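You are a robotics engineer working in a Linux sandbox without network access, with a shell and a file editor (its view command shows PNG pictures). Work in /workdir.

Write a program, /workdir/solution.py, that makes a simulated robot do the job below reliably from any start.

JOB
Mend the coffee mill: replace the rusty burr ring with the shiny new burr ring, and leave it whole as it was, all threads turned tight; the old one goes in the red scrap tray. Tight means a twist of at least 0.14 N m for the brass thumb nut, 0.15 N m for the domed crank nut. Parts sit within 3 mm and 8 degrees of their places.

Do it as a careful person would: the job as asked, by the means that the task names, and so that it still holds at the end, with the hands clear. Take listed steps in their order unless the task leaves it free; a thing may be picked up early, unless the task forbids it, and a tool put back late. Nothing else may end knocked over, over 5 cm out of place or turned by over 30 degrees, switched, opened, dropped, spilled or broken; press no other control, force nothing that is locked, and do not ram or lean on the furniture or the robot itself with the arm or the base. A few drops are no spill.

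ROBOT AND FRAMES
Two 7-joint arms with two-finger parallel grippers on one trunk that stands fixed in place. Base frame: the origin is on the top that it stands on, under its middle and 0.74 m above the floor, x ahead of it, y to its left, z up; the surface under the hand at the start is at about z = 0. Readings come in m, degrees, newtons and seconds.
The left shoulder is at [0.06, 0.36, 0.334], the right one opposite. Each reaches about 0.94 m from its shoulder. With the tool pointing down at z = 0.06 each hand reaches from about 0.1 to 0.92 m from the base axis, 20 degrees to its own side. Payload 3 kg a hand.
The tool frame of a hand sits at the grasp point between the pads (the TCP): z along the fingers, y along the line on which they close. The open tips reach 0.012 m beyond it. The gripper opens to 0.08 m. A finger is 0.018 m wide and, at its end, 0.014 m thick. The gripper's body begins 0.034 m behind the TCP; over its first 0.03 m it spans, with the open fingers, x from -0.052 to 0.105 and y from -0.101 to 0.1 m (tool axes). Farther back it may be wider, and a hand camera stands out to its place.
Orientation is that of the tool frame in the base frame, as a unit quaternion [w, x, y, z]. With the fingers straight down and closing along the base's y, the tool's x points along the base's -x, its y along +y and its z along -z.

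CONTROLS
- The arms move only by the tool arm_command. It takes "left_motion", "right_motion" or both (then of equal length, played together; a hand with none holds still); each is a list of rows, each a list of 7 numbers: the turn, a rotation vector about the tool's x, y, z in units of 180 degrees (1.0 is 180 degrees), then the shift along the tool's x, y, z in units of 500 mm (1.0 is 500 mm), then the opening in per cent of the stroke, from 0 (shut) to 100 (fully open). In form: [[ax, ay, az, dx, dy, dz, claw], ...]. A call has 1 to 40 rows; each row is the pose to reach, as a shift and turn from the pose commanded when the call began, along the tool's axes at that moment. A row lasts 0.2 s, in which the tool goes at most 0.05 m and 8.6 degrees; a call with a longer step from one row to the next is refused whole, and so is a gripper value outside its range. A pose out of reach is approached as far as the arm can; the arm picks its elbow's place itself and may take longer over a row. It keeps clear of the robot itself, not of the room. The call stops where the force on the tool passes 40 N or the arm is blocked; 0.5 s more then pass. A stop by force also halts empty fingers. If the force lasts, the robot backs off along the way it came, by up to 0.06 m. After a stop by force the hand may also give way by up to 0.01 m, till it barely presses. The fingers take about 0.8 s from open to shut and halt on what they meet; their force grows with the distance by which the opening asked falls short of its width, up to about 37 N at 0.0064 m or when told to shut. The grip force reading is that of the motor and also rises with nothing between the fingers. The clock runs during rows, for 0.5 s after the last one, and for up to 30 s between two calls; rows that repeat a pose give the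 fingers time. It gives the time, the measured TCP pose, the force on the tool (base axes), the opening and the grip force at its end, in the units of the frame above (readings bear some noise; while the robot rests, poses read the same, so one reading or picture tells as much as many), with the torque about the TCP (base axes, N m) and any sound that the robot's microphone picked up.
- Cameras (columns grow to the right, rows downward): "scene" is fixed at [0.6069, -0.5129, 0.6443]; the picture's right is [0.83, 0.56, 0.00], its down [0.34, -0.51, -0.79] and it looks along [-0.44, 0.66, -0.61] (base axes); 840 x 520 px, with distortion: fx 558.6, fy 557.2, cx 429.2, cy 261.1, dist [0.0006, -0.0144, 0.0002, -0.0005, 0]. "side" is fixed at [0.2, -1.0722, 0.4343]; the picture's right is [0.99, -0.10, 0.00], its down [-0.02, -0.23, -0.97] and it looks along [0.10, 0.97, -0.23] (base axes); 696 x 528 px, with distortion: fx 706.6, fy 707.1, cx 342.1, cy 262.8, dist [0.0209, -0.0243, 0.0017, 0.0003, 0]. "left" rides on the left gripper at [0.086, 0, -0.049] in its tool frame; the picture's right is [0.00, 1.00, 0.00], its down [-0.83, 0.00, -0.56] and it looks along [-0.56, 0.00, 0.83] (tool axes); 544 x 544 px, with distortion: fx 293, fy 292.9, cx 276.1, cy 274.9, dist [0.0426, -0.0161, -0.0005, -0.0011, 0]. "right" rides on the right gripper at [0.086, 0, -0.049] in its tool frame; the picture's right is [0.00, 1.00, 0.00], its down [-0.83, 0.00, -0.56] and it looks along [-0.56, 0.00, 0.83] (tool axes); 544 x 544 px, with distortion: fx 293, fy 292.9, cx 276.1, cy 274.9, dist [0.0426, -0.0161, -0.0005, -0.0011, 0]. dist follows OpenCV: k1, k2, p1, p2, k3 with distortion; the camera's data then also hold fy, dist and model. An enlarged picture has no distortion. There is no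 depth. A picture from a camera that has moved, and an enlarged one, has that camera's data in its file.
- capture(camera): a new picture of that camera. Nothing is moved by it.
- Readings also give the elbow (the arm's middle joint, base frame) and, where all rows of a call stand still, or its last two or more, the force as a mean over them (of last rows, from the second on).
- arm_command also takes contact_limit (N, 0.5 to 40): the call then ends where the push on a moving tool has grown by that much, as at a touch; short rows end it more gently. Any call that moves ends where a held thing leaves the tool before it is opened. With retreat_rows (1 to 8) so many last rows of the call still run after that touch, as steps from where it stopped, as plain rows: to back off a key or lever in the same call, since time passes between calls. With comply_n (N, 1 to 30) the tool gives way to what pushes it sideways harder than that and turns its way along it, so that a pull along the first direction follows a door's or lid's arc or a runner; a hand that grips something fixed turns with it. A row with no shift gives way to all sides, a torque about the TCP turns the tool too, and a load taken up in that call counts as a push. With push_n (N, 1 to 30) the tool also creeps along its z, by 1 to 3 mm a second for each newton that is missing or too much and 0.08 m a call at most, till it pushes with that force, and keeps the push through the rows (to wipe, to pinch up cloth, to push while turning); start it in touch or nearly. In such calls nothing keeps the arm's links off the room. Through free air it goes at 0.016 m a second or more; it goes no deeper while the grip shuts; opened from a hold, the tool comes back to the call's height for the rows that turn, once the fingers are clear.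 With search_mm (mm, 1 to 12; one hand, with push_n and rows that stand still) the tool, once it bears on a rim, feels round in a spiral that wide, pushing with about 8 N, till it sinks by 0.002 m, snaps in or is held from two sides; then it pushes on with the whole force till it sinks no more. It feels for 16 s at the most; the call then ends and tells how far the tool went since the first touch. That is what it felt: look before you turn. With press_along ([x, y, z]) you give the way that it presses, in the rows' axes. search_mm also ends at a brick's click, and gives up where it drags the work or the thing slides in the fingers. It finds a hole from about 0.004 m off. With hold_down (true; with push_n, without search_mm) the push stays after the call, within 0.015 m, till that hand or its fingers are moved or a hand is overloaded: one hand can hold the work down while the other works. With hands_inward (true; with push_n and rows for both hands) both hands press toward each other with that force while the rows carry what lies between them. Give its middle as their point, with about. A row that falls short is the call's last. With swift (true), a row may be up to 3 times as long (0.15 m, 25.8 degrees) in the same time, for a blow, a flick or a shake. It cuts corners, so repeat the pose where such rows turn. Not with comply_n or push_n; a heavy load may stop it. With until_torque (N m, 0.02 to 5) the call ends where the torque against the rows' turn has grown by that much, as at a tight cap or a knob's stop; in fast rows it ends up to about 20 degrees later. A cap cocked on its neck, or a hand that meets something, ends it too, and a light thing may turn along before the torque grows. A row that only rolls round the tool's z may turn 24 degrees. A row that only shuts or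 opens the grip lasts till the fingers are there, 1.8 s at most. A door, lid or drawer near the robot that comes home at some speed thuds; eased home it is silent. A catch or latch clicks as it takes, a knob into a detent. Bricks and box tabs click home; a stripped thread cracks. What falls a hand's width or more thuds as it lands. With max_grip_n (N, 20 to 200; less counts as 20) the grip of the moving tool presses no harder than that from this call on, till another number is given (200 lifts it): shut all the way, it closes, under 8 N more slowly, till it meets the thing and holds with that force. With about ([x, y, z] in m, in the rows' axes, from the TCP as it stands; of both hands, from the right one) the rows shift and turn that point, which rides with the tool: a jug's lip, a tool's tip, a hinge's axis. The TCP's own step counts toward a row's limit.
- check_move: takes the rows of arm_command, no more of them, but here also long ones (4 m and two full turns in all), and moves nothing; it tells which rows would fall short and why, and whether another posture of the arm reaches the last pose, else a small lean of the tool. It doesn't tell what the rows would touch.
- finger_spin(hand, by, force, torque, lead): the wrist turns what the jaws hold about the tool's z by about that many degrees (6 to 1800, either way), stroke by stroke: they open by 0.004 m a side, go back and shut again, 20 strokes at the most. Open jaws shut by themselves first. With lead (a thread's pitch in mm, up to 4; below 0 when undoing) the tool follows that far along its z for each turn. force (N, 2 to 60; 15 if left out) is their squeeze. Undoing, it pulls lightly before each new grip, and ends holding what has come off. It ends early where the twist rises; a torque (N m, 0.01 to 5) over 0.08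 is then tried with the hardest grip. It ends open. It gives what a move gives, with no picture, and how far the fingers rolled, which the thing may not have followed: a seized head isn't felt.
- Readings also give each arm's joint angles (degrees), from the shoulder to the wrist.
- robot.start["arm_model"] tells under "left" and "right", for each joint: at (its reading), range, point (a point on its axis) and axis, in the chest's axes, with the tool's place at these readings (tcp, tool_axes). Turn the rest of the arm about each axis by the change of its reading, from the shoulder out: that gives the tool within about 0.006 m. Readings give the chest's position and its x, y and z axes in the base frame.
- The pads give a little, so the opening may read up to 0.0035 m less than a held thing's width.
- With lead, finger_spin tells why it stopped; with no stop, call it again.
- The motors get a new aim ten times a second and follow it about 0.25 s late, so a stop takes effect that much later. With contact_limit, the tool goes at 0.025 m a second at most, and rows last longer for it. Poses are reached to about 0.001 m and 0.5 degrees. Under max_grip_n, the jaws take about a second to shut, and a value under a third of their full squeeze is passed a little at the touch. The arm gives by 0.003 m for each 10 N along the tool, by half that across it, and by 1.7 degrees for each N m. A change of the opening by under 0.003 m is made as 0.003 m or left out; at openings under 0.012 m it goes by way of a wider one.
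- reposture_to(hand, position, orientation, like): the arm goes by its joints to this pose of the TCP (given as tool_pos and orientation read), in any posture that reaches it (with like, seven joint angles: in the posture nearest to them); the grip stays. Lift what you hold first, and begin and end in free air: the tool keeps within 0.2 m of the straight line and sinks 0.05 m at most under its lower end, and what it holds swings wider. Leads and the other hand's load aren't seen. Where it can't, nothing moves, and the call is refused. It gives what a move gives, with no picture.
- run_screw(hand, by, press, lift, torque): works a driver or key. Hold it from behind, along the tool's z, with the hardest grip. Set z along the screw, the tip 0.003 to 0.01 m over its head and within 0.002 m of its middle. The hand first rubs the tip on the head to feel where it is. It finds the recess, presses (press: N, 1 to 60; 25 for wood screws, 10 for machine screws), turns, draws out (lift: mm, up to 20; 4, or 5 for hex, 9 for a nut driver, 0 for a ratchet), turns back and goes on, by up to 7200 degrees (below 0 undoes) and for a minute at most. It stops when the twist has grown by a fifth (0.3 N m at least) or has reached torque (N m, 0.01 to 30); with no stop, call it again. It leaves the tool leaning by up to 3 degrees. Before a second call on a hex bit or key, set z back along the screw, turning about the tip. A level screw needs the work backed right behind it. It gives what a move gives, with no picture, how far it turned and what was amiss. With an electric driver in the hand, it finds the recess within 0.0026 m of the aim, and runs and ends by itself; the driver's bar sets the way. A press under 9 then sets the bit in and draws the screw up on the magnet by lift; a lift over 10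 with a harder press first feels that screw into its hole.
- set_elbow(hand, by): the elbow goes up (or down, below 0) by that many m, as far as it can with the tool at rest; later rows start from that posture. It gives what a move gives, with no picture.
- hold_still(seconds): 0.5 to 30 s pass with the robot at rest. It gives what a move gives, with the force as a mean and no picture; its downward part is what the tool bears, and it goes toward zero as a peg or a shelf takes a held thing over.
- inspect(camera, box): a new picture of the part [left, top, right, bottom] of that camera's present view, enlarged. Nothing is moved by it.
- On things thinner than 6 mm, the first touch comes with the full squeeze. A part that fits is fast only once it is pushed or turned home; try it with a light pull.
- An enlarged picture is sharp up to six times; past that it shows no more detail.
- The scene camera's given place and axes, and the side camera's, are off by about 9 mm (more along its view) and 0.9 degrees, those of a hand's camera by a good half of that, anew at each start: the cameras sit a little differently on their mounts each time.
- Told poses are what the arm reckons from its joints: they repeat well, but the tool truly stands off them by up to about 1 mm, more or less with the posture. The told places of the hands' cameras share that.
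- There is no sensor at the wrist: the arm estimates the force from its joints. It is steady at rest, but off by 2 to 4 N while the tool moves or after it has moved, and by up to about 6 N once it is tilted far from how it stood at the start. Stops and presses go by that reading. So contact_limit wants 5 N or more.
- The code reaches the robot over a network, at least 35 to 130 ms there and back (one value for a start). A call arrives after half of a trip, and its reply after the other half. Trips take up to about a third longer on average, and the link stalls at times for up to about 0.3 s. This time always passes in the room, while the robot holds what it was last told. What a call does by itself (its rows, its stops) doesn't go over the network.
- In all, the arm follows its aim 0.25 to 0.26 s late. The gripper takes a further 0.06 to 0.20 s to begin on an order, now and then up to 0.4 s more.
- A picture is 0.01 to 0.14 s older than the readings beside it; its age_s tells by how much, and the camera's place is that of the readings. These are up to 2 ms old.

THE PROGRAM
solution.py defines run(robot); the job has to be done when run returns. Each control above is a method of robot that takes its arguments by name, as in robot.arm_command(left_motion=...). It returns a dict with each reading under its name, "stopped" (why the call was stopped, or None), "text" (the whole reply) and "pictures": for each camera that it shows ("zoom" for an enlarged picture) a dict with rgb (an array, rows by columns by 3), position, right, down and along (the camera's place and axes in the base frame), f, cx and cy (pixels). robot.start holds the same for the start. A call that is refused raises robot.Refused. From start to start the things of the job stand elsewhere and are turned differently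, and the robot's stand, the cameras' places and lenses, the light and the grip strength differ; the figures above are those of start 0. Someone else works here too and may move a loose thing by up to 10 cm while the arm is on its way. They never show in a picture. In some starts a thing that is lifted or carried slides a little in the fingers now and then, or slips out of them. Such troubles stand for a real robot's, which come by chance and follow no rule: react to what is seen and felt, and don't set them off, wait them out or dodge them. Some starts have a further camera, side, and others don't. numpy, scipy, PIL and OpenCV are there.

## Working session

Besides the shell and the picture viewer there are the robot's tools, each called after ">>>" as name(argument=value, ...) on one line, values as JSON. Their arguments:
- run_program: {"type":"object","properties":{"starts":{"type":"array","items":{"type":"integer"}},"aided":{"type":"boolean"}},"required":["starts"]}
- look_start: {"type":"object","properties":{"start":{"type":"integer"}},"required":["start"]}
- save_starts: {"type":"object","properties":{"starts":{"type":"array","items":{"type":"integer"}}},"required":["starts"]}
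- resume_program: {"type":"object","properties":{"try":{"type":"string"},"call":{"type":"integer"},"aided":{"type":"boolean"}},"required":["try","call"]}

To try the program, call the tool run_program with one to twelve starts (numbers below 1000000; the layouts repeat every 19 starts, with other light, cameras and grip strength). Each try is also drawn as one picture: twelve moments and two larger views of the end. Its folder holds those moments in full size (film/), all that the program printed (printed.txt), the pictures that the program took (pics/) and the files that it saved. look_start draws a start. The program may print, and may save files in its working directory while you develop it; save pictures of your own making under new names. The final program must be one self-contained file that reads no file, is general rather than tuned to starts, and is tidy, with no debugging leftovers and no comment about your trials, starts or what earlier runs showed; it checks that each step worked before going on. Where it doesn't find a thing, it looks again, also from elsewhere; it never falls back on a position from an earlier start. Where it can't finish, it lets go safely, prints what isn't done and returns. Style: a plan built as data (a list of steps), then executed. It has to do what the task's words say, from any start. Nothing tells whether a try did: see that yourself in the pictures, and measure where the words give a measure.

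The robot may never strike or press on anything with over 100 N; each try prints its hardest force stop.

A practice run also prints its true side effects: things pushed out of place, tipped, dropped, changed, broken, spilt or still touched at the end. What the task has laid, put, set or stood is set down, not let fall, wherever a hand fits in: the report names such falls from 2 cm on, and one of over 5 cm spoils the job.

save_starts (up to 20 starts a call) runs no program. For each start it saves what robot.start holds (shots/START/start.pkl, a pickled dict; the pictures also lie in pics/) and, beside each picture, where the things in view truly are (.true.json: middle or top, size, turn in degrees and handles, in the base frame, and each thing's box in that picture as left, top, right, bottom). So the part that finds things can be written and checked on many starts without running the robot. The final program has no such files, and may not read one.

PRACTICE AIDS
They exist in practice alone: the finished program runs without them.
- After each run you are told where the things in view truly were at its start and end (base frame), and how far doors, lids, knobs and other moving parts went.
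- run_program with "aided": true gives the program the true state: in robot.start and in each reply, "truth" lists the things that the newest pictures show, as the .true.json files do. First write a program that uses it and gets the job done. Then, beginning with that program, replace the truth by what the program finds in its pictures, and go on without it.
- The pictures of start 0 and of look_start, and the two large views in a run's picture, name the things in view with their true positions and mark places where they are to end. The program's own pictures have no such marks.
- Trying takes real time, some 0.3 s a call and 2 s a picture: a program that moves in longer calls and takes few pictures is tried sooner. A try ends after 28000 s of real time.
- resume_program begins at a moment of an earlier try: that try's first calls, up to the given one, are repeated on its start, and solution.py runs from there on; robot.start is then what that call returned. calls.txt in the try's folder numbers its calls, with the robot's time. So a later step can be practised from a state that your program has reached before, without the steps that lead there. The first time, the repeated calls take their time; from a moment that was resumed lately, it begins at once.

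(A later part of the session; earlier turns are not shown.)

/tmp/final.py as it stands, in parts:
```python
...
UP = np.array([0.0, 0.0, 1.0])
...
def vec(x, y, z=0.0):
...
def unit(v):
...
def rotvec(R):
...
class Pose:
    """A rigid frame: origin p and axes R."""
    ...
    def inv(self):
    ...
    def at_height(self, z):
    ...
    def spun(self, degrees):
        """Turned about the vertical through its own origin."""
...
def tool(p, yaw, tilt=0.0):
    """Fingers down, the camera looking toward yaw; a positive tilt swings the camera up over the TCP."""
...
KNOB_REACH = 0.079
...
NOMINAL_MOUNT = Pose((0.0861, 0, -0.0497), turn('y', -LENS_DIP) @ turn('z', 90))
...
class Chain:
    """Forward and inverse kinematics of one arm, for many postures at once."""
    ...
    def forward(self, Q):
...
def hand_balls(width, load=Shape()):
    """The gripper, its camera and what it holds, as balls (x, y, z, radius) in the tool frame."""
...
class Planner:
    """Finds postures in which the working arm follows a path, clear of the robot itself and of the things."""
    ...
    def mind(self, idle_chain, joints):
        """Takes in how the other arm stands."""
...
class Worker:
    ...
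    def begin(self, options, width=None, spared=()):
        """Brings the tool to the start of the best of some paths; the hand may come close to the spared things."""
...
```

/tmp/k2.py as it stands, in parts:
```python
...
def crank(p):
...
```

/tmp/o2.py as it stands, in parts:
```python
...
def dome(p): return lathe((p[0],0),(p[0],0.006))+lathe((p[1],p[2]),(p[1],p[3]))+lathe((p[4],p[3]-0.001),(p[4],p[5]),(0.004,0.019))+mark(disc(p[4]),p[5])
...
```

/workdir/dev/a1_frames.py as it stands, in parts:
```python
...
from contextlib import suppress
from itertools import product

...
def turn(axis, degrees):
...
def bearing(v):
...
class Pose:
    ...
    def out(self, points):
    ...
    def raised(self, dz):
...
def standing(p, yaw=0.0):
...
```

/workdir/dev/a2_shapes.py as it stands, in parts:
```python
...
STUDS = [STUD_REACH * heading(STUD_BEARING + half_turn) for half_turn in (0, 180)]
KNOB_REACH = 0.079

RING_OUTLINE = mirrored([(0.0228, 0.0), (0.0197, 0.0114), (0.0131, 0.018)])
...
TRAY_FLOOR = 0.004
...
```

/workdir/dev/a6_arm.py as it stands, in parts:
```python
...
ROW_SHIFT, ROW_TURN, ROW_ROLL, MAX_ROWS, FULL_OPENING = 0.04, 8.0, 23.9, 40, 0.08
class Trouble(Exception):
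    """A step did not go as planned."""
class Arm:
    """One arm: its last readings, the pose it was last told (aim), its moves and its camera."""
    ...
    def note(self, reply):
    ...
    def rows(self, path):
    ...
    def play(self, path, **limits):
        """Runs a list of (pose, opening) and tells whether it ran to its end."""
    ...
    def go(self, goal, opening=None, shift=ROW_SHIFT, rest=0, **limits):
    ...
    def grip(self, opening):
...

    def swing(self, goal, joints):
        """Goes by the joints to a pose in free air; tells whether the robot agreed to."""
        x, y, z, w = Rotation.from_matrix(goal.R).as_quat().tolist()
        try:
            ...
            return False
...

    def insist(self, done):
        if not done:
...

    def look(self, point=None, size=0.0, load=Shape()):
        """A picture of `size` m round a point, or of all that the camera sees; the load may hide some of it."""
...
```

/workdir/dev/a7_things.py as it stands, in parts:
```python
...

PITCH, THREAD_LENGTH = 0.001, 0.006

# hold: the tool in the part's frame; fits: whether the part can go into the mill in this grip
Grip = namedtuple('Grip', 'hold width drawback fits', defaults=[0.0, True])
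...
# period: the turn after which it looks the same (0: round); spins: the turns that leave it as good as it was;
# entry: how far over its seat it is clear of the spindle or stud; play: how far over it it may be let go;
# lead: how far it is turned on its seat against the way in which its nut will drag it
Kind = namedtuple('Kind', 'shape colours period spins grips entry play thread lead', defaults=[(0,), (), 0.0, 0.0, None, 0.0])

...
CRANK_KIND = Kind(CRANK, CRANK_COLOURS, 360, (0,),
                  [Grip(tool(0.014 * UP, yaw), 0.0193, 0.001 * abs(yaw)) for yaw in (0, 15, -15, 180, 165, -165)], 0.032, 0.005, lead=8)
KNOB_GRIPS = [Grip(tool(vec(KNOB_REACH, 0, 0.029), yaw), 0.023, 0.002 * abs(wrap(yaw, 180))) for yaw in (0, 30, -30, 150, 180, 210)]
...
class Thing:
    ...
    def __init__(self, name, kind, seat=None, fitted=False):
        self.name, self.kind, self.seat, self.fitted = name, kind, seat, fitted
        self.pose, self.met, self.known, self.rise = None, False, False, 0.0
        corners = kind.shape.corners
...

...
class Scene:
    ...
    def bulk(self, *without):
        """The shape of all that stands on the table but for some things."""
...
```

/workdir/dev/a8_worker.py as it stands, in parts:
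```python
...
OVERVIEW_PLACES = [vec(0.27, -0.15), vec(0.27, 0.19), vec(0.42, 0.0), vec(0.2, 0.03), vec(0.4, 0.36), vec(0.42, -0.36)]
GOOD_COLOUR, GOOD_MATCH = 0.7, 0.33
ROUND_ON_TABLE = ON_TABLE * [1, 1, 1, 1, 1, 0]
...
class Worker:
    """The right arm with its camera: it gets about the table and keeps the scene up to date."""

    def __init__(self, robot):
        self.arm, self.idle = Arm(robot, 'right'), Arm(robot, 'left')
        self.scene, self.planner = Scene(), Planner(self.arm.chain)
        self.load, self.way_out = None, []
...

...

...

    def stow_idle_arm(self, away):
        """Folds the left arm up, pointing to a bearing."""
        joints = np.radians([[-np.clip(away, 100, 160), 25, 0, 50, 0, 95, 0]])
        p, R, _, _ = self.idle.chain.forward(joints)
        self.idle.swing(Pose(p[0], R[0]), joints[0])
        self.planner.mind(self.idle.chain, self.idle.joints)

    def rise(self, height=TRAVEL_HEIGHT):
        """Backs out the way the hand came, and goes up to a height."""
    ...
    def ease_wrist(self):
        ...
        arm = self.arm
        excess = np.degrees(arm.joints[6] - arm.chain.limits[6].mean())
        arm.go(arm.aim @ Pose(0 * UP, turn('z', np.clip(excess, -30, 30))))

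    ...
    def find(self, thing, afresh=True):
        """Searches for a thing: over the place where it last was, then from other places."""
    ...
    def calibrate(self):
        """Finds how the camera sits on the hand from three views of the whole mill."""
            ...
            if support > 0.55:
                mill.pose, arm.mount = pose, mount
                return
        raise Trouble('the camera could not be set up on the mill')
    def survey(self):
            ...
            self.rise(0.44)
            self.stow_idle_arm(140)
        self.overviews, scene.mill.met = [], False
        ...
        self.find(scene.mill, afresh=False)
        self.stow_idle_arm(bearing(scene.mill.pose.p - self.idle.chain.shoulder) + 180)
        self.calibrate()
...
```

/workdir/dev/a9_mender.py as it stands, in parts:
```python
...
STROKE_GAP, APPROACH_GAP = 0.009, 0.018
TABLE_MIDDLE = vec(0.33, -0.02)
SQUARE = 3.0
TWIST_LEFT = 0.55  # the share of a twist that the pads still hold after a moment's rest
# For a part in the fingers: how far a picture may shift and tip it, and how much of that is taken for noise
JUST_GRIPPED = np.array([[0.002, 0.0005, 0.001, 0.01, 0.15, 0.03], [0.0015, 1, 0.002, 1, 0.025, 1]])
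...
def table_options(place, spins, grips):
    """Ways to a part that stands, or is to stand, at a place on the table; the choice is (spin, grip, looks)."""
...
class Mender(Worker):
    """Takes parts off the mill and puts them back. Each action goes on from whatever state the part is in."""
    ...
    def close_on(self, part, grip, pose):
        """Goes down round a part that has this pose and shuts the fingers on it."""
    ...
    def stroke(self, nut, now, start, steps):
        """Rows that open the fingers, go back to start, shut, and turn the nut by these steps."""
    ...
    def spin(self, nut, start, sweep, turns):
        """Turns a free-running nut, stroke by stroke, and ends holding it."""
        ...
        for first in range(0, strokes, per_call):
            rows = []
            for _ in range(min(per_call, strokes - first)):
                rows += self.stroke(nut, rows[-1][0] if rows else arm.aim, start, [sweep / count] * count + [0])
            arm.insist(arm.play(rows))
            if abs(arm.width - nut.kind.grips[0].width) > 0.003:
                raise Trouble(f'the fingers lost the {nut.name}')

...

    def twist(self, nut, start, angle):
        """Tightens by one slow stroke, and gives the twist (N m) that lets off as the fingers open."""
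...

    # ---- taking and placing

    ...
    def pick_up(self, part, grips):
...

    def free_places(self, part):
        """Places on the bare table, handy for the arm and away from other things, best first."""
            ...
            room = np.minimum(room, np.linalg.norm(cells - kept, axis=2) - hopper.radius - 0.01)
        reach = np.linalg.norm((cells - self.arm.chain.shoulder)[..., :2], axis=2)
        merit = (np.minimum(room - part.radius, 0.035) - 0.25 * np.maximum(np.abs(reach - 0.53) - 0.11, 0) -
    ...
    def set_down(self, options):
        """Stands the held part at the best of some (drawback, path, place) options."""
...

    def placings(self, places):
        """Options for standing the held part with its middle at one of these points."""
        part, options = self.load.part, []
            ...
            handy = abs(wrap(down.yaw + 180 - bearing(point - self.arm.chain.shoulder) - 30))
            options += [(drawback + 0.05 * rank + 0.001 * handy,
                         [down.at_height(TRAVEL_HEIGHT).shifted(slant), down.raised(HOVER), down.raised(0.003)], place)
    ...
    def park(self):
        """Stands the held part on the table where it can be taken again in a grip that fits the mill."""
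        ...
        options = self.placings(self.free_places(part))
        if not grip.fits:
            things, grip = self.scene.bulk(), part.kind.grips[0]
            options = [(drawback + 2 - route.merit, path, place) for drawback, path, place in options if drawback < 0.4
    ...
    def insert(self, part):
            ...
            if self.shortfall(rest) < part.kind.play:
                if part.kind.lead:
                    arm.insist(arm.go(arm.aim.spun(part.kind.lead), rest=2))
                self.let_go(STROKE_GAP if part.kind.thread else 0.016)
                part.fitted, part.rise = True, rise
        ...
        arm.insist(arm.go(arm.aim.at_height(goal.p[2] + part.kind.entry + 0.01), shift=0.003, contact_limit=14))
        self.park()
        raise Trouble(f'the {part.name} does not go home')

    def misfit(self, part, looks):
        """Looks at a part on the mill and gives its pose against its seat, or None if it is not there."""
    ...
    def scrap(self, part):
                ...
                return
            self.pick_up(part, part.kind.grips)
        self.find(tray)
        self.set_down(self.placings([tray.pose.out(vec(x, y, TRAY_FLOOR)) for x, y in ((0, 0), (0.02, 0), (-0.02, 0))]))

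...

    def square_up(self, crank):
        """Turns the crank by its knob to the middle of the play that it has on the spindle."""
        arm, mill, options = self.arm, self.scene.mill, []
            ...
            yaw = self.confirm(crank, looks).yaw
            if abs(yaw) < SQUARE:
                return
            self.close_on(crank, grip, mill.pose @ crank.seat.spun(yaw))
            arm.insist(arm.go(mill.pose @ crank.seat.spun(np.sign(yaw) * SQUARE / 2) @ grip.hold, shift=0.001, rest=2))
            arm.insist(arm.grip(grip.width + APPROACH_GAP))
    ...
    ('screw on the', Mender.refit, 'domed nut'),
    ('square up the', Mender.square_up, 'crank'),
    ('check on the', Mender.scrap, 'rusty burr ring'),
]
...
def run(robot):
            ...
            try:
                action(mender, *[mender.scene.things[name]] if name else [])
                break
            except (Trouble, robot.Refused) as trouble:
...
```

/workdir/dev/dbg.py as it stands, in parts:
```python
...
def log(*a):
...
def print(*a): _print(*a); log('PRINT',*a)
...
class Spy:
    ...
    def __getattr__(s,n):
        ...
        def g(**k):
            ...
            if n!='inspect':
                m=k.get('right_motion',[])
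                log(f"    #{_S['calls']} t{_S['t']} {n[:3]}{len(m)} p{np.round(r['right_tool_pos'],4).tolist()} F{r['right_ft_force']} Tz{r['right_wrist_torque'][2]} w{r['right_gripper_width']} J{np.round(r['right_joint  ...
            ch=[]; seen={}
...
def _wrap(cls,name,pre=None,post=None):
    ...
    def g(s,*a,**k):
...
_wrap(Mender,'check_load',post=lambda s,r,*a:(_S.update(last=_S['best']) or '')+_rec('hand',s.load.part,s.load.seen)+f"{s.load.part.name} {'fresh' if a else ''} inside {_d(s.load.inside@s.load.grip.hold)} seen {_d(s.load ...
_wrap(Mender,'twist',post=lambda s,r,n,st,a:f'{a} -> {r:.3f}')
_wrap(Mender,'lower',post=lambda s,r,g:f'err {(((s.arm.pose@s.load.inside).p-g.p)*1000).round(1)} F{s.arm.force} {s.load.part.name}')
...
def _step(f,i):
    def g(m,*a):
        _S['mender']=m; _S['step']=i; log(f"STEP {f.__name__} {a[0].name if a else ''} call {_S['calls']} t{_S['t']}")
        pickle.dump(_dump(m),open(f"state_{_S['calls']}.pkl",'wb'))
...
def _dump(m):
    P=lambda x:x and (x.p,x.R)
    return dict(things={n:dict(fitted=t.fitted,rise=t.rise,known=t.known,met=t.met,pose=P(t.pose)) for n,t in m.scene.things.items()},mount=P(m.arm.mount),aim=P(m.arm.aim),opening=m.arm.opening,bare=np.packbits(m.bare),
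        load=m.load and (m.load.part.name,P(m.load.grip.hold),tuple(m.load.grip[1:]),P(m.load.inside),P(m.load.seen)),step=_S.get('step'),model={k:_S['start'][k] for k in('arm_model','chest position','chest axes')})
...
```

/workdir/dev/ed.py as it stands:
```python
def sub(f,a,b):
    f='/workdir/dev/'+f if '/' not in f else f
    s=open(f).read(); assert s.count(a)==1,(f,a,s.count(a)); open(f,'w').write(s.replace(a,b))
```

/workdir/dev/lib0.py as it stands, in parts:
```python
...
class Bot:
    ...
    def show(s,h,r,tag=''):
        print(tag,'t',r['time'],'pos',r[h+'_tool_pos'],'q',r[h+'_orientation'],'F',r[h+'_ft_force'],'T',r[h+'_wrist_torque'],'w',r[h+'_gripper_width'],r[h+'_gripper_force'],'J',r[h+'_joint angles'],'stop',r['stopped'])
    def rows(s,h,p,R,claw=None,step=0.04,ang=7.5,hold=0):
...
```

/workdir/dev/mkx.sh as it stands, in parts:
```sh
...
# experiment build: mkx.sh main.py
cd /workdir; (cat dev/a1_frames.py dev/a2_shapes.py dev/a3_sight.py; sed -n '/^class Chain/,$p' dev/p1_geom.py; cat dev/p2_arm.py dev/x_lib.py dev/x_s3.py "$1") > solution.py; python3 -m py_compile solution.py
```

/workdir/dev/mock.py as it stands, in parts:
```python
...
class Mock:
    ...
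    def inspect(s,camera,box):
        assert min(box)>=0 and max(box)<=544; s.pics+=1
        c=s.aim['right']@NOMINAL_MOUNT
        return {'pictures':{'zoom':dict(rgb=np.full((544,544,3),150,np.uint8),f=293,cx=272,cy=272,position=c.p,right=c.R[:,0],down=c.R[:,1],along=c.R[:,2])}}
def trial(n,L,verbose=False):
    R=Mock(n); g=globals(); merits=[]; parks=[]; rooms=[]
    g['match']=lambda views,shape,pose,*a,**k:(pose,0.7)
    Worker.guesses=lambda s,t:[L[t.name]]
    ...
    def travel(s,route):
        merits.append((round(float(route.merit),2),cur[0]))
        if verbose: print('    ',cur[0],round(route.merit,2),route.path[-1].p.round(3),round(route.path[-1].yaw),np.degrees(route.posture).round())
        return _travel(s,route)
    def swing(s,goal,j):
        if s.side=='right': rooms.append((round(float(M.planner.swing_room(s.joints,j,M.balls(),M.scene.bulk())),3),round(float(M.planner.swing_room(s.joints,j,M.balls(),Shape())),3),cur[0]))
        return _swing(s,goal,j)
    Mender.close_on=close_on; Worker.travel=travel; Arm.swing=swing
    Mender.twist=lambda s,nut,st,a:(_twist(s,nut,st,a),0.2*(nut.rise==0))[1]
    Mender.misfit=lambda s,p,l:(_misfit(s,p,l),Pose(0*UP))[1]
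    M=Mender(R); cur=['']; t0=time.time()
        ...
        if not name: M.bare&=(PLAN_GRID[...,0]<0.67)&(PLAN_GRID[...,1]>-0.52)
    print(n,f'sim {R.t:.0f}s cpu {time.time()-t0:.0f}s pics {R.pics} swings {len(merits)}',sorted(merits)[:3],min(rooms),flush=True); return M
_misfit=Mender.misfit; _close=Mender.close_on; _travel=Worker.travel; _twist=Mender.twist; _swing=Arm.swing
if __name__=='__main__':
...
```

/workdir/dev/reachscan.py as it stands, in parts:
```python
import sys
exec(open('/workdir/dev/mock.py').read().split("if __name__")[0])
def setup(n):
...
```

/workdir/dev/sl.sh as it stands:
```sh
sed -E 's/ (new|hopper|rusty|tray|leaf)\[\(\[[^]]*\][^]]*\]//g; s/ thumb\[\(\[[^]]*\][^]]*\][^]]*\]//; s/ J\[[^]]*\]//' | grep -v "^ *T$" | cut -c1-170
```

```bash
cd /workdir; python3 - <<'EOF'
exec(open('/workdir/dev/ed.py').read())
sub('a6_arm.py','''        rows = []
        for pose, opening in path:
            local = self.aim.inv() @ pose
            rows.append([*(rotvec(local.R) / np.pi).tolist(), *(local.p / 0.5).tolist(),
                         float(100 * min(opening / FULL_OPENING, 1))])
''','''        rows, turned = [], np.zeros(3)
        for pose, opening in path:
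            local = self.aim.inv() @ pose
            shortest = rotvec(local.R) / np.pi
            turned = min(shortest, shortest - 2 * unit(shortest), key=lambda way, last=turned: np.linalg.norm(way - last))
            rows.append([*turned.tolist(), *(local.p / 0.5).tolist(), float(100 * min(opening / FULL_OPENING, 1))])
''')
sub('a7_things.py','''# entry: how far over its seat it is clear of the spindle or stud; play: how far over it it may be let go;
# lead: how far it is turned on its seat against the way in which its nut will drag it
Kind = namedtuple('Kind', 'shape colours period spins grips entry play thread lead', defaults=[(0,), (), 0.0, 0.0, None, 0.0])''',
'''# entry: how far over its seat it is clear of the spindle or stud; play: how far over it it may be let go
Kind = namedtuple('Kind', 'shape colours period spins grips entry play thread', defaults=[(0,), (), 0.0, 0.0, None])''')
sub('a7_things.py',", 0.032, 0.005, lead=8)",", 0.032, 0.005)")
sub('a9_mender.py','''                if part.kind.lead:
                    arm.insist(arm.go(arm.aim.spun(part.kind.lead), rest=2))
''','')
EOF
cat > /tmp/x.py <<'EOF'
def main(m,R):
    arm,S=m.arm,m.scene; crank,dome=S.things['crank'],S.things['domed nut']; mill=S.mill
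    def knob(angle,spin): return mill.pose@crank.seat.spun(angle)@tool(vec(KNOB_REACH,0,0.029),spin)
    def square(to):
        opts=[(0,[Pose(mill.pose.p+0.26*UP,knob(0,s).R).spun(60),Pose(mill.pose.p+0.26*UP,knob(0,s).R),knob(-10,s).at_height(0.22),knob(-10,s),knob(10,s)],s) for s in (0,180)]
        r=m.begin(opts,0.04,[mill]); mf=m.misfit(crank,r.path[:2]); a=mf.yaw; s=r.choice
        arm.go(knob(a,s).at_height(0.22),0.04); arm.go(knob(a,s),shift=0.005,contact_limit=12); arm.grip(0)
        arm.go(knob(to,s),shift=0.002,rest=2)
        arm.grip(0.04); arm.go(arm.aim.at_height(0.22))
    def at_dome():
        visit=m.visit(dome,dome.kind.grips,False); m.close_on(dome,visit.grip,visit.seat); return visit.seat@visit.grip.hold
    def loosen(start,a):
        arm.play(m.stroke(dome,arm.aim,start.spun(-90),[4.0]*int(a/4))); dome.rise=0; arm.grip(0.032)
    log('XX loosen'); start=at_dome(); loosen(start,60); loosen(start,16)
    log('XX preturn'); square(8.5); start=at_dome()
    for tq in (0.05,0.1,0.15,0.2,0.25,0.3,0.4,0.6):
        r=R.finger_spin(hand='right',by=90,force=60,torque=tq,lead=1); log('XX',tq,r['text'][-90:].replace('\n',' ')); arm.note(r); arm.aim=arm.pose; arm.look()
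    arm.go(start,0.032)
    for i in range(3): m.twist(dome,start,44)
    log('XX loosen');  loosen(start,60); loosen(start,16)
    log('XX preturn'); square(8.5); start=at_dome()
    for i in range(6): m.twist(dome,start,44)
EOF
python3 dev/res.py 037_start16 543 /tmp/x.py
```

```text
1588 solution.py
```

>>> resume_program(try="037_start16", call=543, aided=true)

```text
start 16: the program ran to its end; ended at 1413 s after 116 calls; force stops 0; side effects: none; picture: runs/041_start16/film.png
truly, at the start (base frame, m): coffee mill box middle [0.202, 0.122, 0.087], turned -97.0 degrees; grounds drawer middle [0.186, 0.124, 0.031], turned -97.0 degrees; shiny new burr ring middle [0.44, 0.043, 0.011], turned 176.0 degrees; copper hopper middle [0.202, 0.122, 0.118], turned -52.0 degrees; mill crank middle [0.197, 0.082, 0.166], turned -97.0 degrees; brass thumb nut middle [0.244, 0.068, 0.103], turned -97.0 degrees; brass thumb nut middle [0.161, 0.176, 0.103], turned -97.0 degrees; domed crank nut middle [0.202, 0.122, 0.171], turned -97.0 degrees; scrap top [0.374, -0.258, 0.004], turned 53.0 degrees; leaflet middle [0.613, 0.075, 0.133], turned -91.0 degrees; red scrap tray middle [0.374, -0.258, 0.011], turned 53.0 degrees
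truly, at the end (base frame, m): coffee mill box middle [0.203, 0.119, 0.087], turned -97.0 degrees; grounds drawer middle [0.187, 0.122, 0.031], turned -98.0 degrees; shiny new burr ring middle [0.203, 0.119, 0.093], turned -97.0 degrees; copper hopper middle [0.203, 0.119, 0.118], turned -52.0 degrees; mill crank middle [0.201, 0.079, 0.165], turned -93.0 degrees; brass thumb nut middle [0.245, 0.065, 0.103], turned -119.0 degrees; brass thumb nut middle [0.161, 0.173, 0.103], turned -156.0 degrees; domed crank nut middle [0.203, 0.119, 0.17], turned 169.0 degrees; rusty burr ring middle [0.385, -0.241, 0.015], turned -90.0 degrees; scrap top [0.374, -0.258, 0.004], turned 53.0 degrees; leaflet middle [0.613, 0.075, 0.133], turned -91.0 degrees; red scrap tray middle [0.374, -0.258, 0.011], turned 53.0 degrees
```

```bash
cd /workdir; cat runs/041_start16/log.txt | bash dev/sl.sh | grep -v "^    #" | grep -v "^left_\|^right_\|^chest\|travel\|best_match" | sed -E 's/\[\(\[[^]]*\],//g'
```

```text
XX loosen
        T box -97.0, 0)] crank -106.0, 0)] dome 167.0, 0)]
        T box -97.0, 0)] dome 168.0, 0)]
        T crank -104.0, 0)] dome 171.0, 0)]
        T crank -103.0, 0)] dome 172.0, 0)]
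XX preturn
  =misfit crank [-0.6  0.5  1.7][-0.4  0.6 -6.8]
        T crank -104.0, 0)]
        T crank -89.0, 0)] dome -174.0, 0)]
        T crank -88.0, 0)] dome -170.0, 0)]
XX 0.05 ingers rolled: 0.0 strokes: 2 stopped: the twist at the wrist rose to the torque asked for
        T dome -167.0, 0)]
XX 0.1 ingers rolled: 2.0 strokes: 2 stopped: the twist at the wrist rose to the torque asked for
        T dome -168.0, 0)]
XX 0.15 ingers rolled: 1.0 strokes: 2 stopped: the twist at the wrist rose to the torque asked for
        T dome -171.0, 0)]
XX 0.2 ingers rolled: 1.0 strokes: 2 stopped: the twist at the wrist rose to the torque asked for
        T crank -88.0, 0)] dome -177.0, 0)]
XX 0.25 ingers rolled: 1.0 strokes: 2 stopped: the twist at the wrist rose to the torque asked for
        T dome 177.0, 0)]
XX 0.3 ingers rolled: 1.0 strokes: 2 stopped: the twist at the wrist rose to the torque asked for
        T crank -89.0, 0)] dome 172.0, 0)]
XX 0.4  axes: [[1.0, 0.0, 0.0], [0.0, 1.0, 0.0], [0.0, 0.0, 1.0]] fingers rolled: 90.0 strokes: 2
        T box -97.0, 0)] crank -90.0, 0)] dome 171.0, 0)]
XX 0.6  axes: [[1.0, 0.0, 0.0], [0.0, 1.0, 0.0], [0.0, 0.0, 1.0]] fingers rolled: 90.0 strokes: 2
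        T crank -90.0, 0)] dome 170.0, 0)]
  =twist domed nut 44 -> 0.150
        T crank -91.0, 0)] dome 168.0, 0)]
        T crank -91.0, 0)]
  =twist domed nut 44 -> 0.200
        T crank -92.0, 0)] dome 167.0, 0)]
  =twist domed nut 44 -> 0.260
XX loosen
        T crank -88.0, 0)] dome 171.0, 0)]
        T dome 177.0, 0)]
XX preturn
  =misfit crank [-0.6  0.3  1.9][-0.2  0.2  9.1]
        T crank -88.0, 0)]
        T crank -89.0, 0)] dome 176.0, 0)]
        T crank -89.0, 0)]
        T dome 177.0, 0)]
        T crank -90.0, 0)] dome 175.0, 0)]
  =twist domed nut 44 -> 0.140
        T dome 174.0, 0)]
  =twist domed nut 44 -> 0.170
        T crank -91.0, 0)] dome 172.0, 0)]
  =twist domed nut 44 -> 0.010
        T crank -92.0, 0)] dome 171.0, 0)]
  =twist domed nut 44 -> 0.170
        T dome 170.0, 0)]
  =twist domed nut 44 -> 0.080
        T crank -93.0, 0)] dome 169.0, 0)]
  =twist domed nut 44 -> 0.200
END 1413.1 113
```

```bash
cd /workdir; grep -B1 -A0 "fin0" runs/041_start16/log.txt runs/040_start16/log.txt | grep "#" | cut -c27-200; grep -n -i "finger_spin" -r runs/0[0-3]*/calls.txt | cut -c1-150 | awk -F: '{print $1}' | uniq -c; python3 - <<'EOF'
import glob,re
for f in sorted(glob.glob('/workdir/runs/037*/calls.txt'))[:1]: print(open(f).read()[:600])
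EOF
```

```text
   #45 t1210.0 arm1 p[0.2027, 0.1193, 0.1743] F[-0.7, -0.4, 1.0] Tz-0.14 w0.023 J[72, 6, 2, 137, 0, 37, -77]  
   #46 t1222.0 fin0 p[0.2027, 0.1193, 0.1743] F[-1.7, 0.8, 0.6] Tz-0.1 w0.0368 J[71, 6, 2, 137, 0, 37, -77] the twist at the wrist rose to the torque asked for fingers rolled
   #48 t1234.6 fin0 p[0.2025, 0.1194, 0.1744] F[-2.3, 0.2, 1.7] Tz-0.1 w0.0357 J[71, 6, 3, 137, 0, 37, -75] the twist at the wrist rose to the torque asked for fingers rolled
   #50 t1247.2 fin0 p[0.2025, 0.1195, 0.1744] F[-1.5, -0.5, 0.7] Tz-0.03 w0.0357 J[70, 6, 3, 137, 0, 37, -74] the twist at the wrist rose to the torque asked for fingers roll
   #52 t1260.2 fin0 p[0.2024, 0.1196, 0.1743] F[-1.8, -0.1, 0.5] Tz-0.19 w0.0357 J[70, 6, 4, 137, 0, 37, -70] the twist at the wrist rose to the torque asked for fingers roll
   #54 t1272.6 fin0 p[0.2023, 0.1198, 0.1744] F[-1.6, 0.1, 0.9] Tz-0.29 w0.0359 J[69, 6, 4, 137, 0, 37, -64] the twist at the wrist rose to the torque asked for fingers rolle
   #56 t1285.4 fin0 p[0.2023, 0.1198, 0.1746] F[-1.7, 0.2, 0.8] Tz-0.13 w0.0359 J[69, 6, 5, 137, -1, 37, -58] the twist at the wrist rose to the torque asked for fingers roll
   #58 t1294.3 fin0 p[0.2046, 0.1202, 0.1751] F[-2.5, 0.7, 0.6] Tz-0.11 w0.0359 J[56, 7, 18, 137, -3, 37, 34]  fingers rolled: 90.0 | strokes: 2
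   #60 t1310.5 fin0 p[0.2037, 0.1191, 0.1748] F[-1.4, 0.9, -0.1] Tz-0.14 w0.0359 J[56, 6, 17, 137, -3, 37, 64]  fingers rolled: 90.0 | strokes: 2
   #146 t1220.7 fin0 p[0.2022, 0.1203, 0.1737] F[-1.7, -0.2, 1.2] Tz-0.1 w0.0361 J[71, 6, 2, 137, 0, 37, -78] the twist at the wrist rose to the torque asked for fingers roll
   #148 t1233.2 fin0 p[0.2022, 0.1202, 0.1737] F[-1.8, 0.4, 0.1] Tz0.05 w0.0361 J[71, 6, 3, 137, 0, 37, -77] the twist at the wrist rose to the torque asked for fingers rolle
   #150 t1246.2 fin0 p[0.2021, 0.1204, 0.1737] F[-2.4, 0.0, 0.1] Tz-0.13 w0.0361 J[70, 6, 3, 137, -1, 37, -77] the twist at the wrist rose to the torque asked for fingers rol
   #152 t1259.1 fin0 p[0.202, 0.1204, 0.1737] F[-1.7, 0.8, 0.4] Tz-0.24 w0.0361 J[70, 6, 4, 137, -1, 37, -74] the twist at the wrist rose to the torque asked for fingers roll
   #154 t1272.8 fin0 p[0.2023, 0.1202, 0.1737] F[-2.0, 0.4, 0.0] Tz-0.3 w0.0368 J[70, 6, 4, 137, -1, 37, -59] the twist at the wrist rose to the torque asked for fingers roll
      2 runs/003_start3/calls.txt
      3 runs/004_start3/calls.txt
      3 runs/005_start3/calls.txt
      1 runs/008_start3/calls.txt
      1 runs/009_start3/calls.txt
      1 runs/011_start3/calls.txt
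      1 runs/012_start3/calls.txt
      1 runs/013_start3/calls.txt
      1 runs/014_start3/calls.txt
      1 runs/015_start3/calls.txt
      1 runs/019_start3/calls.txt
      1 runs/020_start3/calls.txt
      1 runs/021_start3/calls.txt
      1 runs/022_start3/calls.txt
      6 runs/023_start3/calls.txt
      1 runs/024_start3/calls.txt
      1 runs/025_start3/calls.txt
      1 runs/026_start3/calls.txt
      1 runs/027_start3/calls.txt
      1 runs/028_start3/calls.txt
1 1.0 s arm_command
2 2.2 s arm_command
3 6.5 s reposture_to
4 8.9 s reposture_to
5 9.8 s arm_command
6 9.9 s check_move
7 10.7 s arm_command
8 10.8 s inspect
9 13.7 s reposture_to
10 14.6 s arm_command
11 14.7 s check_move
12 15.5 s arm_command
13 15.6 s inspect
14 18.1 s reposture_to
15 18.9 s arm_command
16 19.0 s check_move
17 19.8 s arm_command
18 19.9 s inspect
19 21.6 s reposture_to
20 22.4 s arm_command
21 22.5 s check_move
22 23.4 s arm_command
23 23.4 s inspect
24 24.7 s reposture_to
25 25.5 s arm_command
26 25.6 s check_move
27 26.4 s arm_command
28 26.5 s inspect
29 28.6 s repostur
```

```bash
cd /workdir; python3 - <<'EOF'
exec(open('/workdir/dev/ed.py').read())
sub('a6_arm.py','''    def swing(self, goal, joints):''','''    def resists(self, twist):
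        """Whether the nut between the fingers withstands this twist (N m) in the way that tightens it."""
        reply = self.robot.finger_spin(hand=self.side, by=12, force=60, torque=twist, lead=1000 * PITCH)
        self.note(reply)
        self.aim, self.opening = self.pose, self.width
        return 'torque asked' in (reply['stopped'] or '')

    def swing(self, goal, joints):''')
sub('a7_things.py','''PITCH, THREAD_LENGTH = 0.001, 0.006

''','')
sub('a2_shapes.py','''KNOB_REACH = 0.079
''','''KNOB_REACH, PITCH, THREAD_LENGTH = 0.079, 0.001, 0.006
''')
s=open('/workdir/dev/a9_mender.py').read()
a=s.index('    def twist(self, nut'); b=s.index('    # ---- taking and placing')
s=s[:a]+'''    def tighten(self, nut, start, sweep):
        """Two slow strokes at the full squeeze, in which the pads slip once the nut is tight."""
        for _ in range(2):
            self.arm.insist(self.arm.play(self.stroke(nut, self.arm.aim, start, [-4.0] * int(min(abs(sweep), 44) / 4))))

    def screw_down(self, nut, start, sweep):
        """Runs a nut down its thread and tightens it till it withstands more than the twist that is asked for."""
        arm = self.arm
        self.spin(nut, start, sweep, max(nut.rise / PITCH - 0.1, 0))
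        for _ in range(12):
            self.tighten(nut, start, sweep)
            middle = start.raised(nut.lift).spun(np.clip(sweep / 2, -22, 0))
            arm.insist(arm.grip(nut.kind.grips[0].width + STROKE_GAP) and arm.go(middle))
            if arm.resists(TWIST_MARGIN * nut.kind.thread.twist):
                arm.insist(arm.go(middle))
                self.tighten(nut, start, sweep)
                return arm.insist(arm.grip(nut.kind.grips[0].width + STROKE_GAP))
            arm.insist(arm.go(middle))
        raise Trouble(f'the {nut.name} does not get tight')

'''+s[b:]
s=s.replace('''TWIST_LEFT = 0.55  # the share of a twist that the pads still hold after a moment's rest
''','''TWIST_MARGIN = 1.3
AWKWARD = 0.3
''')
open('/workdir/dev/a9_mender.py','w').write(s)
sub('a9_mender.py','''    def square_up(self, crank):
        """Turns the crank by its knob to the middle of the play that it has on the spindle."""''','''    def square_up(self, crank, lead=0.0):
        """Turns the crank by its knob to the middle of its play on the spindle, or `lead` degrees past that."""''')
sub('a9_mender.py','''            if abs(yaw) < SQUARE:
                return
''','''            if abs(yaw - lead) < SQUARE:
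                return
''')
sub('a9_mender.py','''crank.seat.spun(np.sign(yaw) * SQUARE / 2) @ grip.hold''','''crank.seat.spun(lead) @ grip.hold''')
sub('a9_mender.py','''SQUARE = 3.0''','''SQUARE = 2.5''')
sub('a9_mender.py','''    ('square up the', Mender.square_up, 'crank'),
''','''    ('turn back the', partial(Mender.square_up, lead=3), 'crank'),
    ('tighten the', Mender.refit, 'domed nut'),
    ('square up the', Mender.square_up, 'crank'),
''')
sub('a1_frames.py','from itertools import product','from functools import partial\nfrom itertools import product')
# two hands
sub('a8_worker.py','''    """The right arm with its camera: it gets about the table and keeps the scene up to date."""

    def __init__(self, robot):
        self.arm, self.idle = Arm(robot, 'right'), Arm(robot, 'left')
''','''    """The working arm with its camera: it gets about the table and keeps the scene up to date."""

    def __init__(self, robot):
        self.arm, self.idle = self.right, self.left = Arm(robot, 'right'), Arm(robot, 'left')
''')
sub('a8_worker.py','''    def stow_idle_arm(self, away):
        """Folds the left arm up, pointing to a bearing."""
        joints = np.radians([[-np.clip(away, 100, 160), 25, 0, 50, 0, 95, 0]])
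        p, R, _, _ = self.idle.chain.forward(joints)
        self.idle.swing(Pose(p[0], R[0]), joints[0])
        self.planner.mind(self.idle.chain, self.idle.joints)
''','''    def stow_idle_arm(self):
        """Folds the idle arm up and turns it away from the mill."""
        idle, mill = self.idle, self.scene.mill.pose
        away = abs(bearing(idle.chain.shoulder - mill.p)) if mill else 140
        idle.fold([-np.clip(away, 100, 160), 25, 0, 50, 0, 95, 0])
        self.planner.mind(idle.chain, idle.joints)

    def use(self, arm):
        """Makes an arm the working one."""
        if arm is not self.arm:
            self.rise(0.4)
            self.arm.fold(READY)
            self.arm, self.idle, self.planner = arm, self.arm, Planner(arm.chain)
            self.stow_idle_arm()
            arm.fold(READY)
        if arm.mount is NOMINAL_MOUNT:
            self.calibrate()
''')
sub('a8_worker.py','''GOOD_COLOUR, GOOD''','''READY = [0, -15, 0, 105, 0, 90, 0]
GOOD_COLOUR, GOOD''')
sub('a6_arm.py','''    def insist(self, done):''','''    def fold(self, degrees):
        """Goes to these joint angles."""
        p, R, _, _ = self.chain.forward(np.radians([degrees]))
        self.swing(Pose(p[0], R[0]), np.radians(degrees))

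    def insist(self, done):''')
sub('a8_worker.py','''        excess = np.degrees(arm.joints[6] - arm.chain.limits[6].mean())
        arm.go(arm.aim @ Pose(0 * UP, turn('z', np.clip(excess, -30, 30))))''','''        back = np.degrees(arm.chain.limits[6].mean() - arm.joints[6]) * (arm.chain.axes[6] @ arm.chain.tcp.R[:, 2])
        arm.go(arm.aim @ Pose(0 * UP, turn('z', np.clip(back, -30, 30))))''')
sub('a8_worker.py','''                mill.pose, arm.mount = pose, mount
''','''                mill.pose, arm.mount = pose if arm is self.right else mill.pose, mount
''')
sub('a8_worker.py','''            self.stow_idle_arm(140)''','''            self.stow_idle_arm()''')
sub('a8_worker.py','''        self.stow_idle_arm(bearing(scene.mill.pose.p - self.idle.chain.shoulder) + 180)''','''        self.stow_idle_arm()''')
sub('a9_mender.py','''np.linalg.norm((cells - self.arm.chain.shoulder)[..., :2], axis=2)''','''np.linalg.norm((cells - self.right.chain.shoulder)[..., :2], axis=2)''')
sub('a9_mender.py','''    def free_places(self, part):''','''    def fetch(self, part):
        """Has the left hand bring a part to the middle of the table if the right one can hardly get at it."""
        if not part.known:
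            self.find(part)
        grips, scene = part.kind.grips, self.scene
        routes = self.planner.routes(table_options(part.pose, part.kind.spins, grips), hand_balls(grips[0].width + APPROACH_GAP),
                                     scene.bulk(), scene.bulk(part))
        if part.fetches < 2 and not (routes and routes[0].merit > AWKWARD):
            part.fetches += 1
            self.use(self.left)
            self.pick_up(part, [grip._replace(drawback=0) for grip in grips])
            self.take_over()

    def take_over(self):
        """Makes the right arm the working one; what the left one holds is set down first."""
        if self.arm is self.left:
            if self.load:
                self.park()
            self.use(self.right)

    def free_places(self, part):''')
sub('a7_things.py','''self.pose, self.met, self.known, self.rise = None, False, False, 0.0''','''self.pose, self.met, self.known, self.rise, self.fetches = None, False, False, 0.0, 0''')
sub('a9_mender.py','''        if not grip.fits:
            things, grip''','''        if not grip.fits and self.arm is self.right:
            things, grip''')
sub('a9_mender.py','''                    self.park()
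                self.pick_up(part, self.usable''','''                    self.park()
                self.fetch(part)
                self.pick_up(part, self.usable''')
sub('a9_mender.py','''                return
            self.pick_up(part, part.kind.grips)''','''                return
            self.fetch(part)
            self.pick_up(part, part.kind.grips)''')
sub('a9_mender.py','''            try:
                action(mender''','''            try:
                mender.take_over()
                action(mender''')
sub('a9_mender.py','''        self.set_down(self.placings([tray.pose.out(vec(x, y, TRAY_FLOOR)) for x, y in ((0, 0), (0.02, 0), (-0.02, 0))]))''',
'''        self.set_down(self.placings([tray.pose.out(vec(x, 0, TRAY_FLOOR)) for x in (0, 0.02, -0.02)], 0.6))''')
sub('a9_mender.py','''    def placings(self, places):
        """Options for standing the held part with its middle at one of these points."""''','''    def placings(self, places, step=0.05):
        """Options for standing the held part with its middle at one of these points, each a step worse than the last."""''')
sub('a9_mender.py','drawback + 0.05 * rank','drawback + step * rank')
sub('dbg.py',"_wrap(Mender,'twist',post=lambda s,r,n,st,a:f'{a} -> {r:.3f}')","_wrap(Arm,'resists',post=lambda s,r,t:f'{t:.3f} {r}'); _wrap(Worker,'use',lambda s,a:a.side)")
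sub('dbg.py','f"STEP {f.__name__} ','f"STEP {getattr(f,\'func\',f).__name__} ')
s=open('/workdir/dev/dbg.py').read()
s=s.replace("m=k.get('right_motion',[])","h='left' if 'left_motion' in k or k.get('hand')=='left' else 'right'; m=k.get(h+'_motion',[])").replace("r['right_tool_pos']","r[h+'_tool_pos']").replace("r['right_ft_force']","r[h+'_ft_force']").replace("r['right_wrist_torque']","r[h+'_wrist_torque']").replace("w{r['right_gripper_width']}","w{r[h+'_gripper_width']} g{r[h+'_gripper_force']}").replace("r['right_joint angles']","r[h+'_joint angles']").replace("{n[:3]}{len(m)}","{h[0].upper()}{n[:3]}{len(m)}").replace("mount=P(m.arm.mount)","mount=P(m.right.mount)")
open('/workdir/dev/dbg.py','w').write(s)
s=open('/workdir/dev/mock.py').read()
s=s.replace("c=s.aim['right']@NOMINAL_MOUNT","c=s.aim[camera]@NOMINAL_MOUNT").replace("    Mender.twist=lambda s,nut,st,a:(_twist(s,nut,st,a),0.2*(nut.rise==0))[1]\n","    Arm.resists=lambda s,t:True\n").replace(" _twist=Mender.twist;","")
s=s.replace("if s.side=='right': rooms","if s is M.arm: rooms").replace("g['match']=lambda views,shape,pose,*a,**k:(pose,0.7)","def fake(views,shape,pose,*a,**k):\n        for v in views: v.mount=Pose(NOMINAL_MOUNT.p,NOMINAL_MOUNT.R)\n        return pose,0.7\n    g['match']=fake")
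s=s.replace("Mender.misfit=lambda s,p,l:(_misfit(s,p,l),Pose(0*UP))[1]","yaws=iter([0,-9,3,-3,0]*3); Mender.misfit=lambda s,p,l:(_misfit(s,p,l),standing(0*UP,next(yaws) if p.name=='crank' else 0))[1]")
s=s.replace("cur[0],round(route.merit,2)","s.arm.side[0],cur[0],round(route.merit,2)").replace("merits.append((round(float(route.merit),2),cur[0]))","merits.append((round(float(route.merit),2),s.arm.side[0]+' '+cur[0]))").replace("swings {len(merits)}'","swings {len(merits)} left {sum(m[1][0]==\"l\" for m in merits)}'")
open('/workdir/dev/mock.py','w').write(s)
EOF
python3 - <<'EOF'
exec(open('/workdir/dev/vlib.py').read())
st=pickle.load(open('/workdir/shots/0/start.pkl','rb'))
for h in('left','right'):
    K=Chain(st,h); p,R,_,_=K.forward(np.radians([READY])); print(p.round(3),R.round(2))
EOF
bash dev/mockall.sh
```

```text
[[0.53  0.36  0.536]] [[[-1. -0.  0.]
  [-0.  1. -0.]
  [-0. -0. -1.]]]
[[ 0.53  -0.36   0.536]] [[[-1. -0. -0.]
  [-0.  1. -0.]
  [ 0. -0. -1.]]]
0 sim 995s cpu 19s pics 113 swings 38 left 0 [(0.53, 'r fit new burr ring'), (1.13, 'r scrap rusty burr ring'), (1.69, 'r fit new burr ring')] (0.031, 0.062, 'fit hopper')
1 sim 994s cpu 16s pics 112 swings 38 left 0 [(0.98, 'r fit new burr ring'), (1.31, 'r scrap rusty burr ring'), (1.61, 'r fit new burr ring')] (-0.005, -0.005, 'fit new burr ring')
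2 sim 963s cpu 11s pics 108 swings 36 left 0 [(1.09, 'r fit new burr ring'), (1.14, 'r scrap rusty burr ring'), (1.8, 'r fit crank')] (0.032, 0.115, 'take hopper')
3 sim 1009s cpu 16s pics 112 swings 38 left 0 [(1.02, 'r scrap rusty burr ring'), (1.19, 'r fit new burr ring'), (1.5, 'r fit crank')] (0.016, 0.016, 'screw second thumb nut')
4 sim 1067s cpu 28s pics 120 swings 41 left 3 [(1.16, 'r fit new burr ring'), (1.33, 'r fit new burr ring'), (1.4, 'r scrap rusty burr ring')] (0.03, 0.066, 'take second thumb nut')
5 sim 1006s cpu 16s pics 113 swings 38 left 0 [(-0.07, 'r screw second thumb nut'), (0.82, 'r take second thumb nut'), (1.13, 'r fit new burr ring')] (0.032, 0.062, 'take hopper')
6 sim 1036s cpu 17s pics 115 swings 39 left 3 [(0.64, 'l fit new burr ring'), (1.2, 'r scrap rusty burr ring'), (1.37, 'l fit new burr ring')] (0.03, 0.03, 'screw second thumb nut')
7 sim 995s cpu 15s pics 112 swings 38 left 0 [(0.96, 'r fit new burr ring'), (1.21, 'r scrap rusty burr ring'), (1.49, 'r fit crank')] (0.031, 0.073, 'take crank')
8 sim 1000s cpu 19s pics 112 swings 38 left 0 [(0.97, 'r fit new burr ring'), (1.21, 'r scrap rusty burr ring'), (1.56, 'r fit new burr ring')] (-0.041, -0.041, 'fit new burr ring')
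9 sim 995s cpu 15s pics 113 swings 38 left 0 [(1.19, 'r fit new burr ring'), (1.23, 'r scrap rusty burr ring'), (1.36, 'r fit new burr ring')] (0.033, 0.057, 'take hopper')
10 sim 969s cpu 13s pics 108 swings 36 left 0 [(0.89, 'r fit new burr ring'), (1.11, 'r scrap rusty burr ring'), (1.21, 'r screw second thumb nut')] (0.033, 0.068, 'take hopper')
11 sim 1035s cpu 18s pics 121 swings 40 left 0 [(0.88, 'r fit new burr ring'), (1.12, 'r scrap rusty burr ring'), (1.19, 'r fit new burr ring')] (-0.001, -0.001, 'find None')
12 sim 996s cpu 16s pics 108 swings 36 left 0 [(0.74, 'r scrap rusty burr ring'), (0.77, 'r screw second thumb nut'), (1.1, 'r fit new burr ring')] (0.032, 0.054, 'take hopper')
13 sim 996s cpu 25s pics 112 swings 38 left 0 [(0.62, 'r fit new burr ring'), (1.53, 'r scrap rusty burr ring'), (1.68, 'r fit new burr ring')] (-0.004, -0.004, 'fit new burr ring')
14 sim 1093s cpu 24s pics 120 swings 41 left 3 [(0.65, 'r screw second thumb nut'), (1.09, 'r fit new burr ring'), (1.17, 'r fit new burr ring')] (0.033, 0.033, 'fit new burr ring')
15 sim 998s cpu 11s pics 108 swings 36 left 0 [(0.61, 'r screw second thumb nut'), (1.23, 'r scrap rusty burr ring'), (1.26, 'r fit new burr ring')] (0.03, 0.03, 'take crank')
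16 sim 996s cpu 17s pics 113 swings 38 left 0 [(1.09, 'r fit new burr ring'), (1.16, 'r scrap rusty burr ring'), (1.19, 'r fit new burr ring')] (0.031, 0.071, 'take hopper')
17 sim 998s cpu 15s pics 113 swings 38 left 0 [(0.63, 'r fit new burr ring'), (0.99, 'r fit new burr ring'), (1.11, 'r scrap rusty burr ring')] (0.018, 0.018, 'find None')
18 sim 997s cpu 13s pics 113 swings 38 left 0 [(0.95, 'r fit new burr ring'), (1.0, 'r fit new burr ring'), (1.13, 'r scrap rusty burr ring')] (0.031, 0.031, 'fit new burr ring')
```

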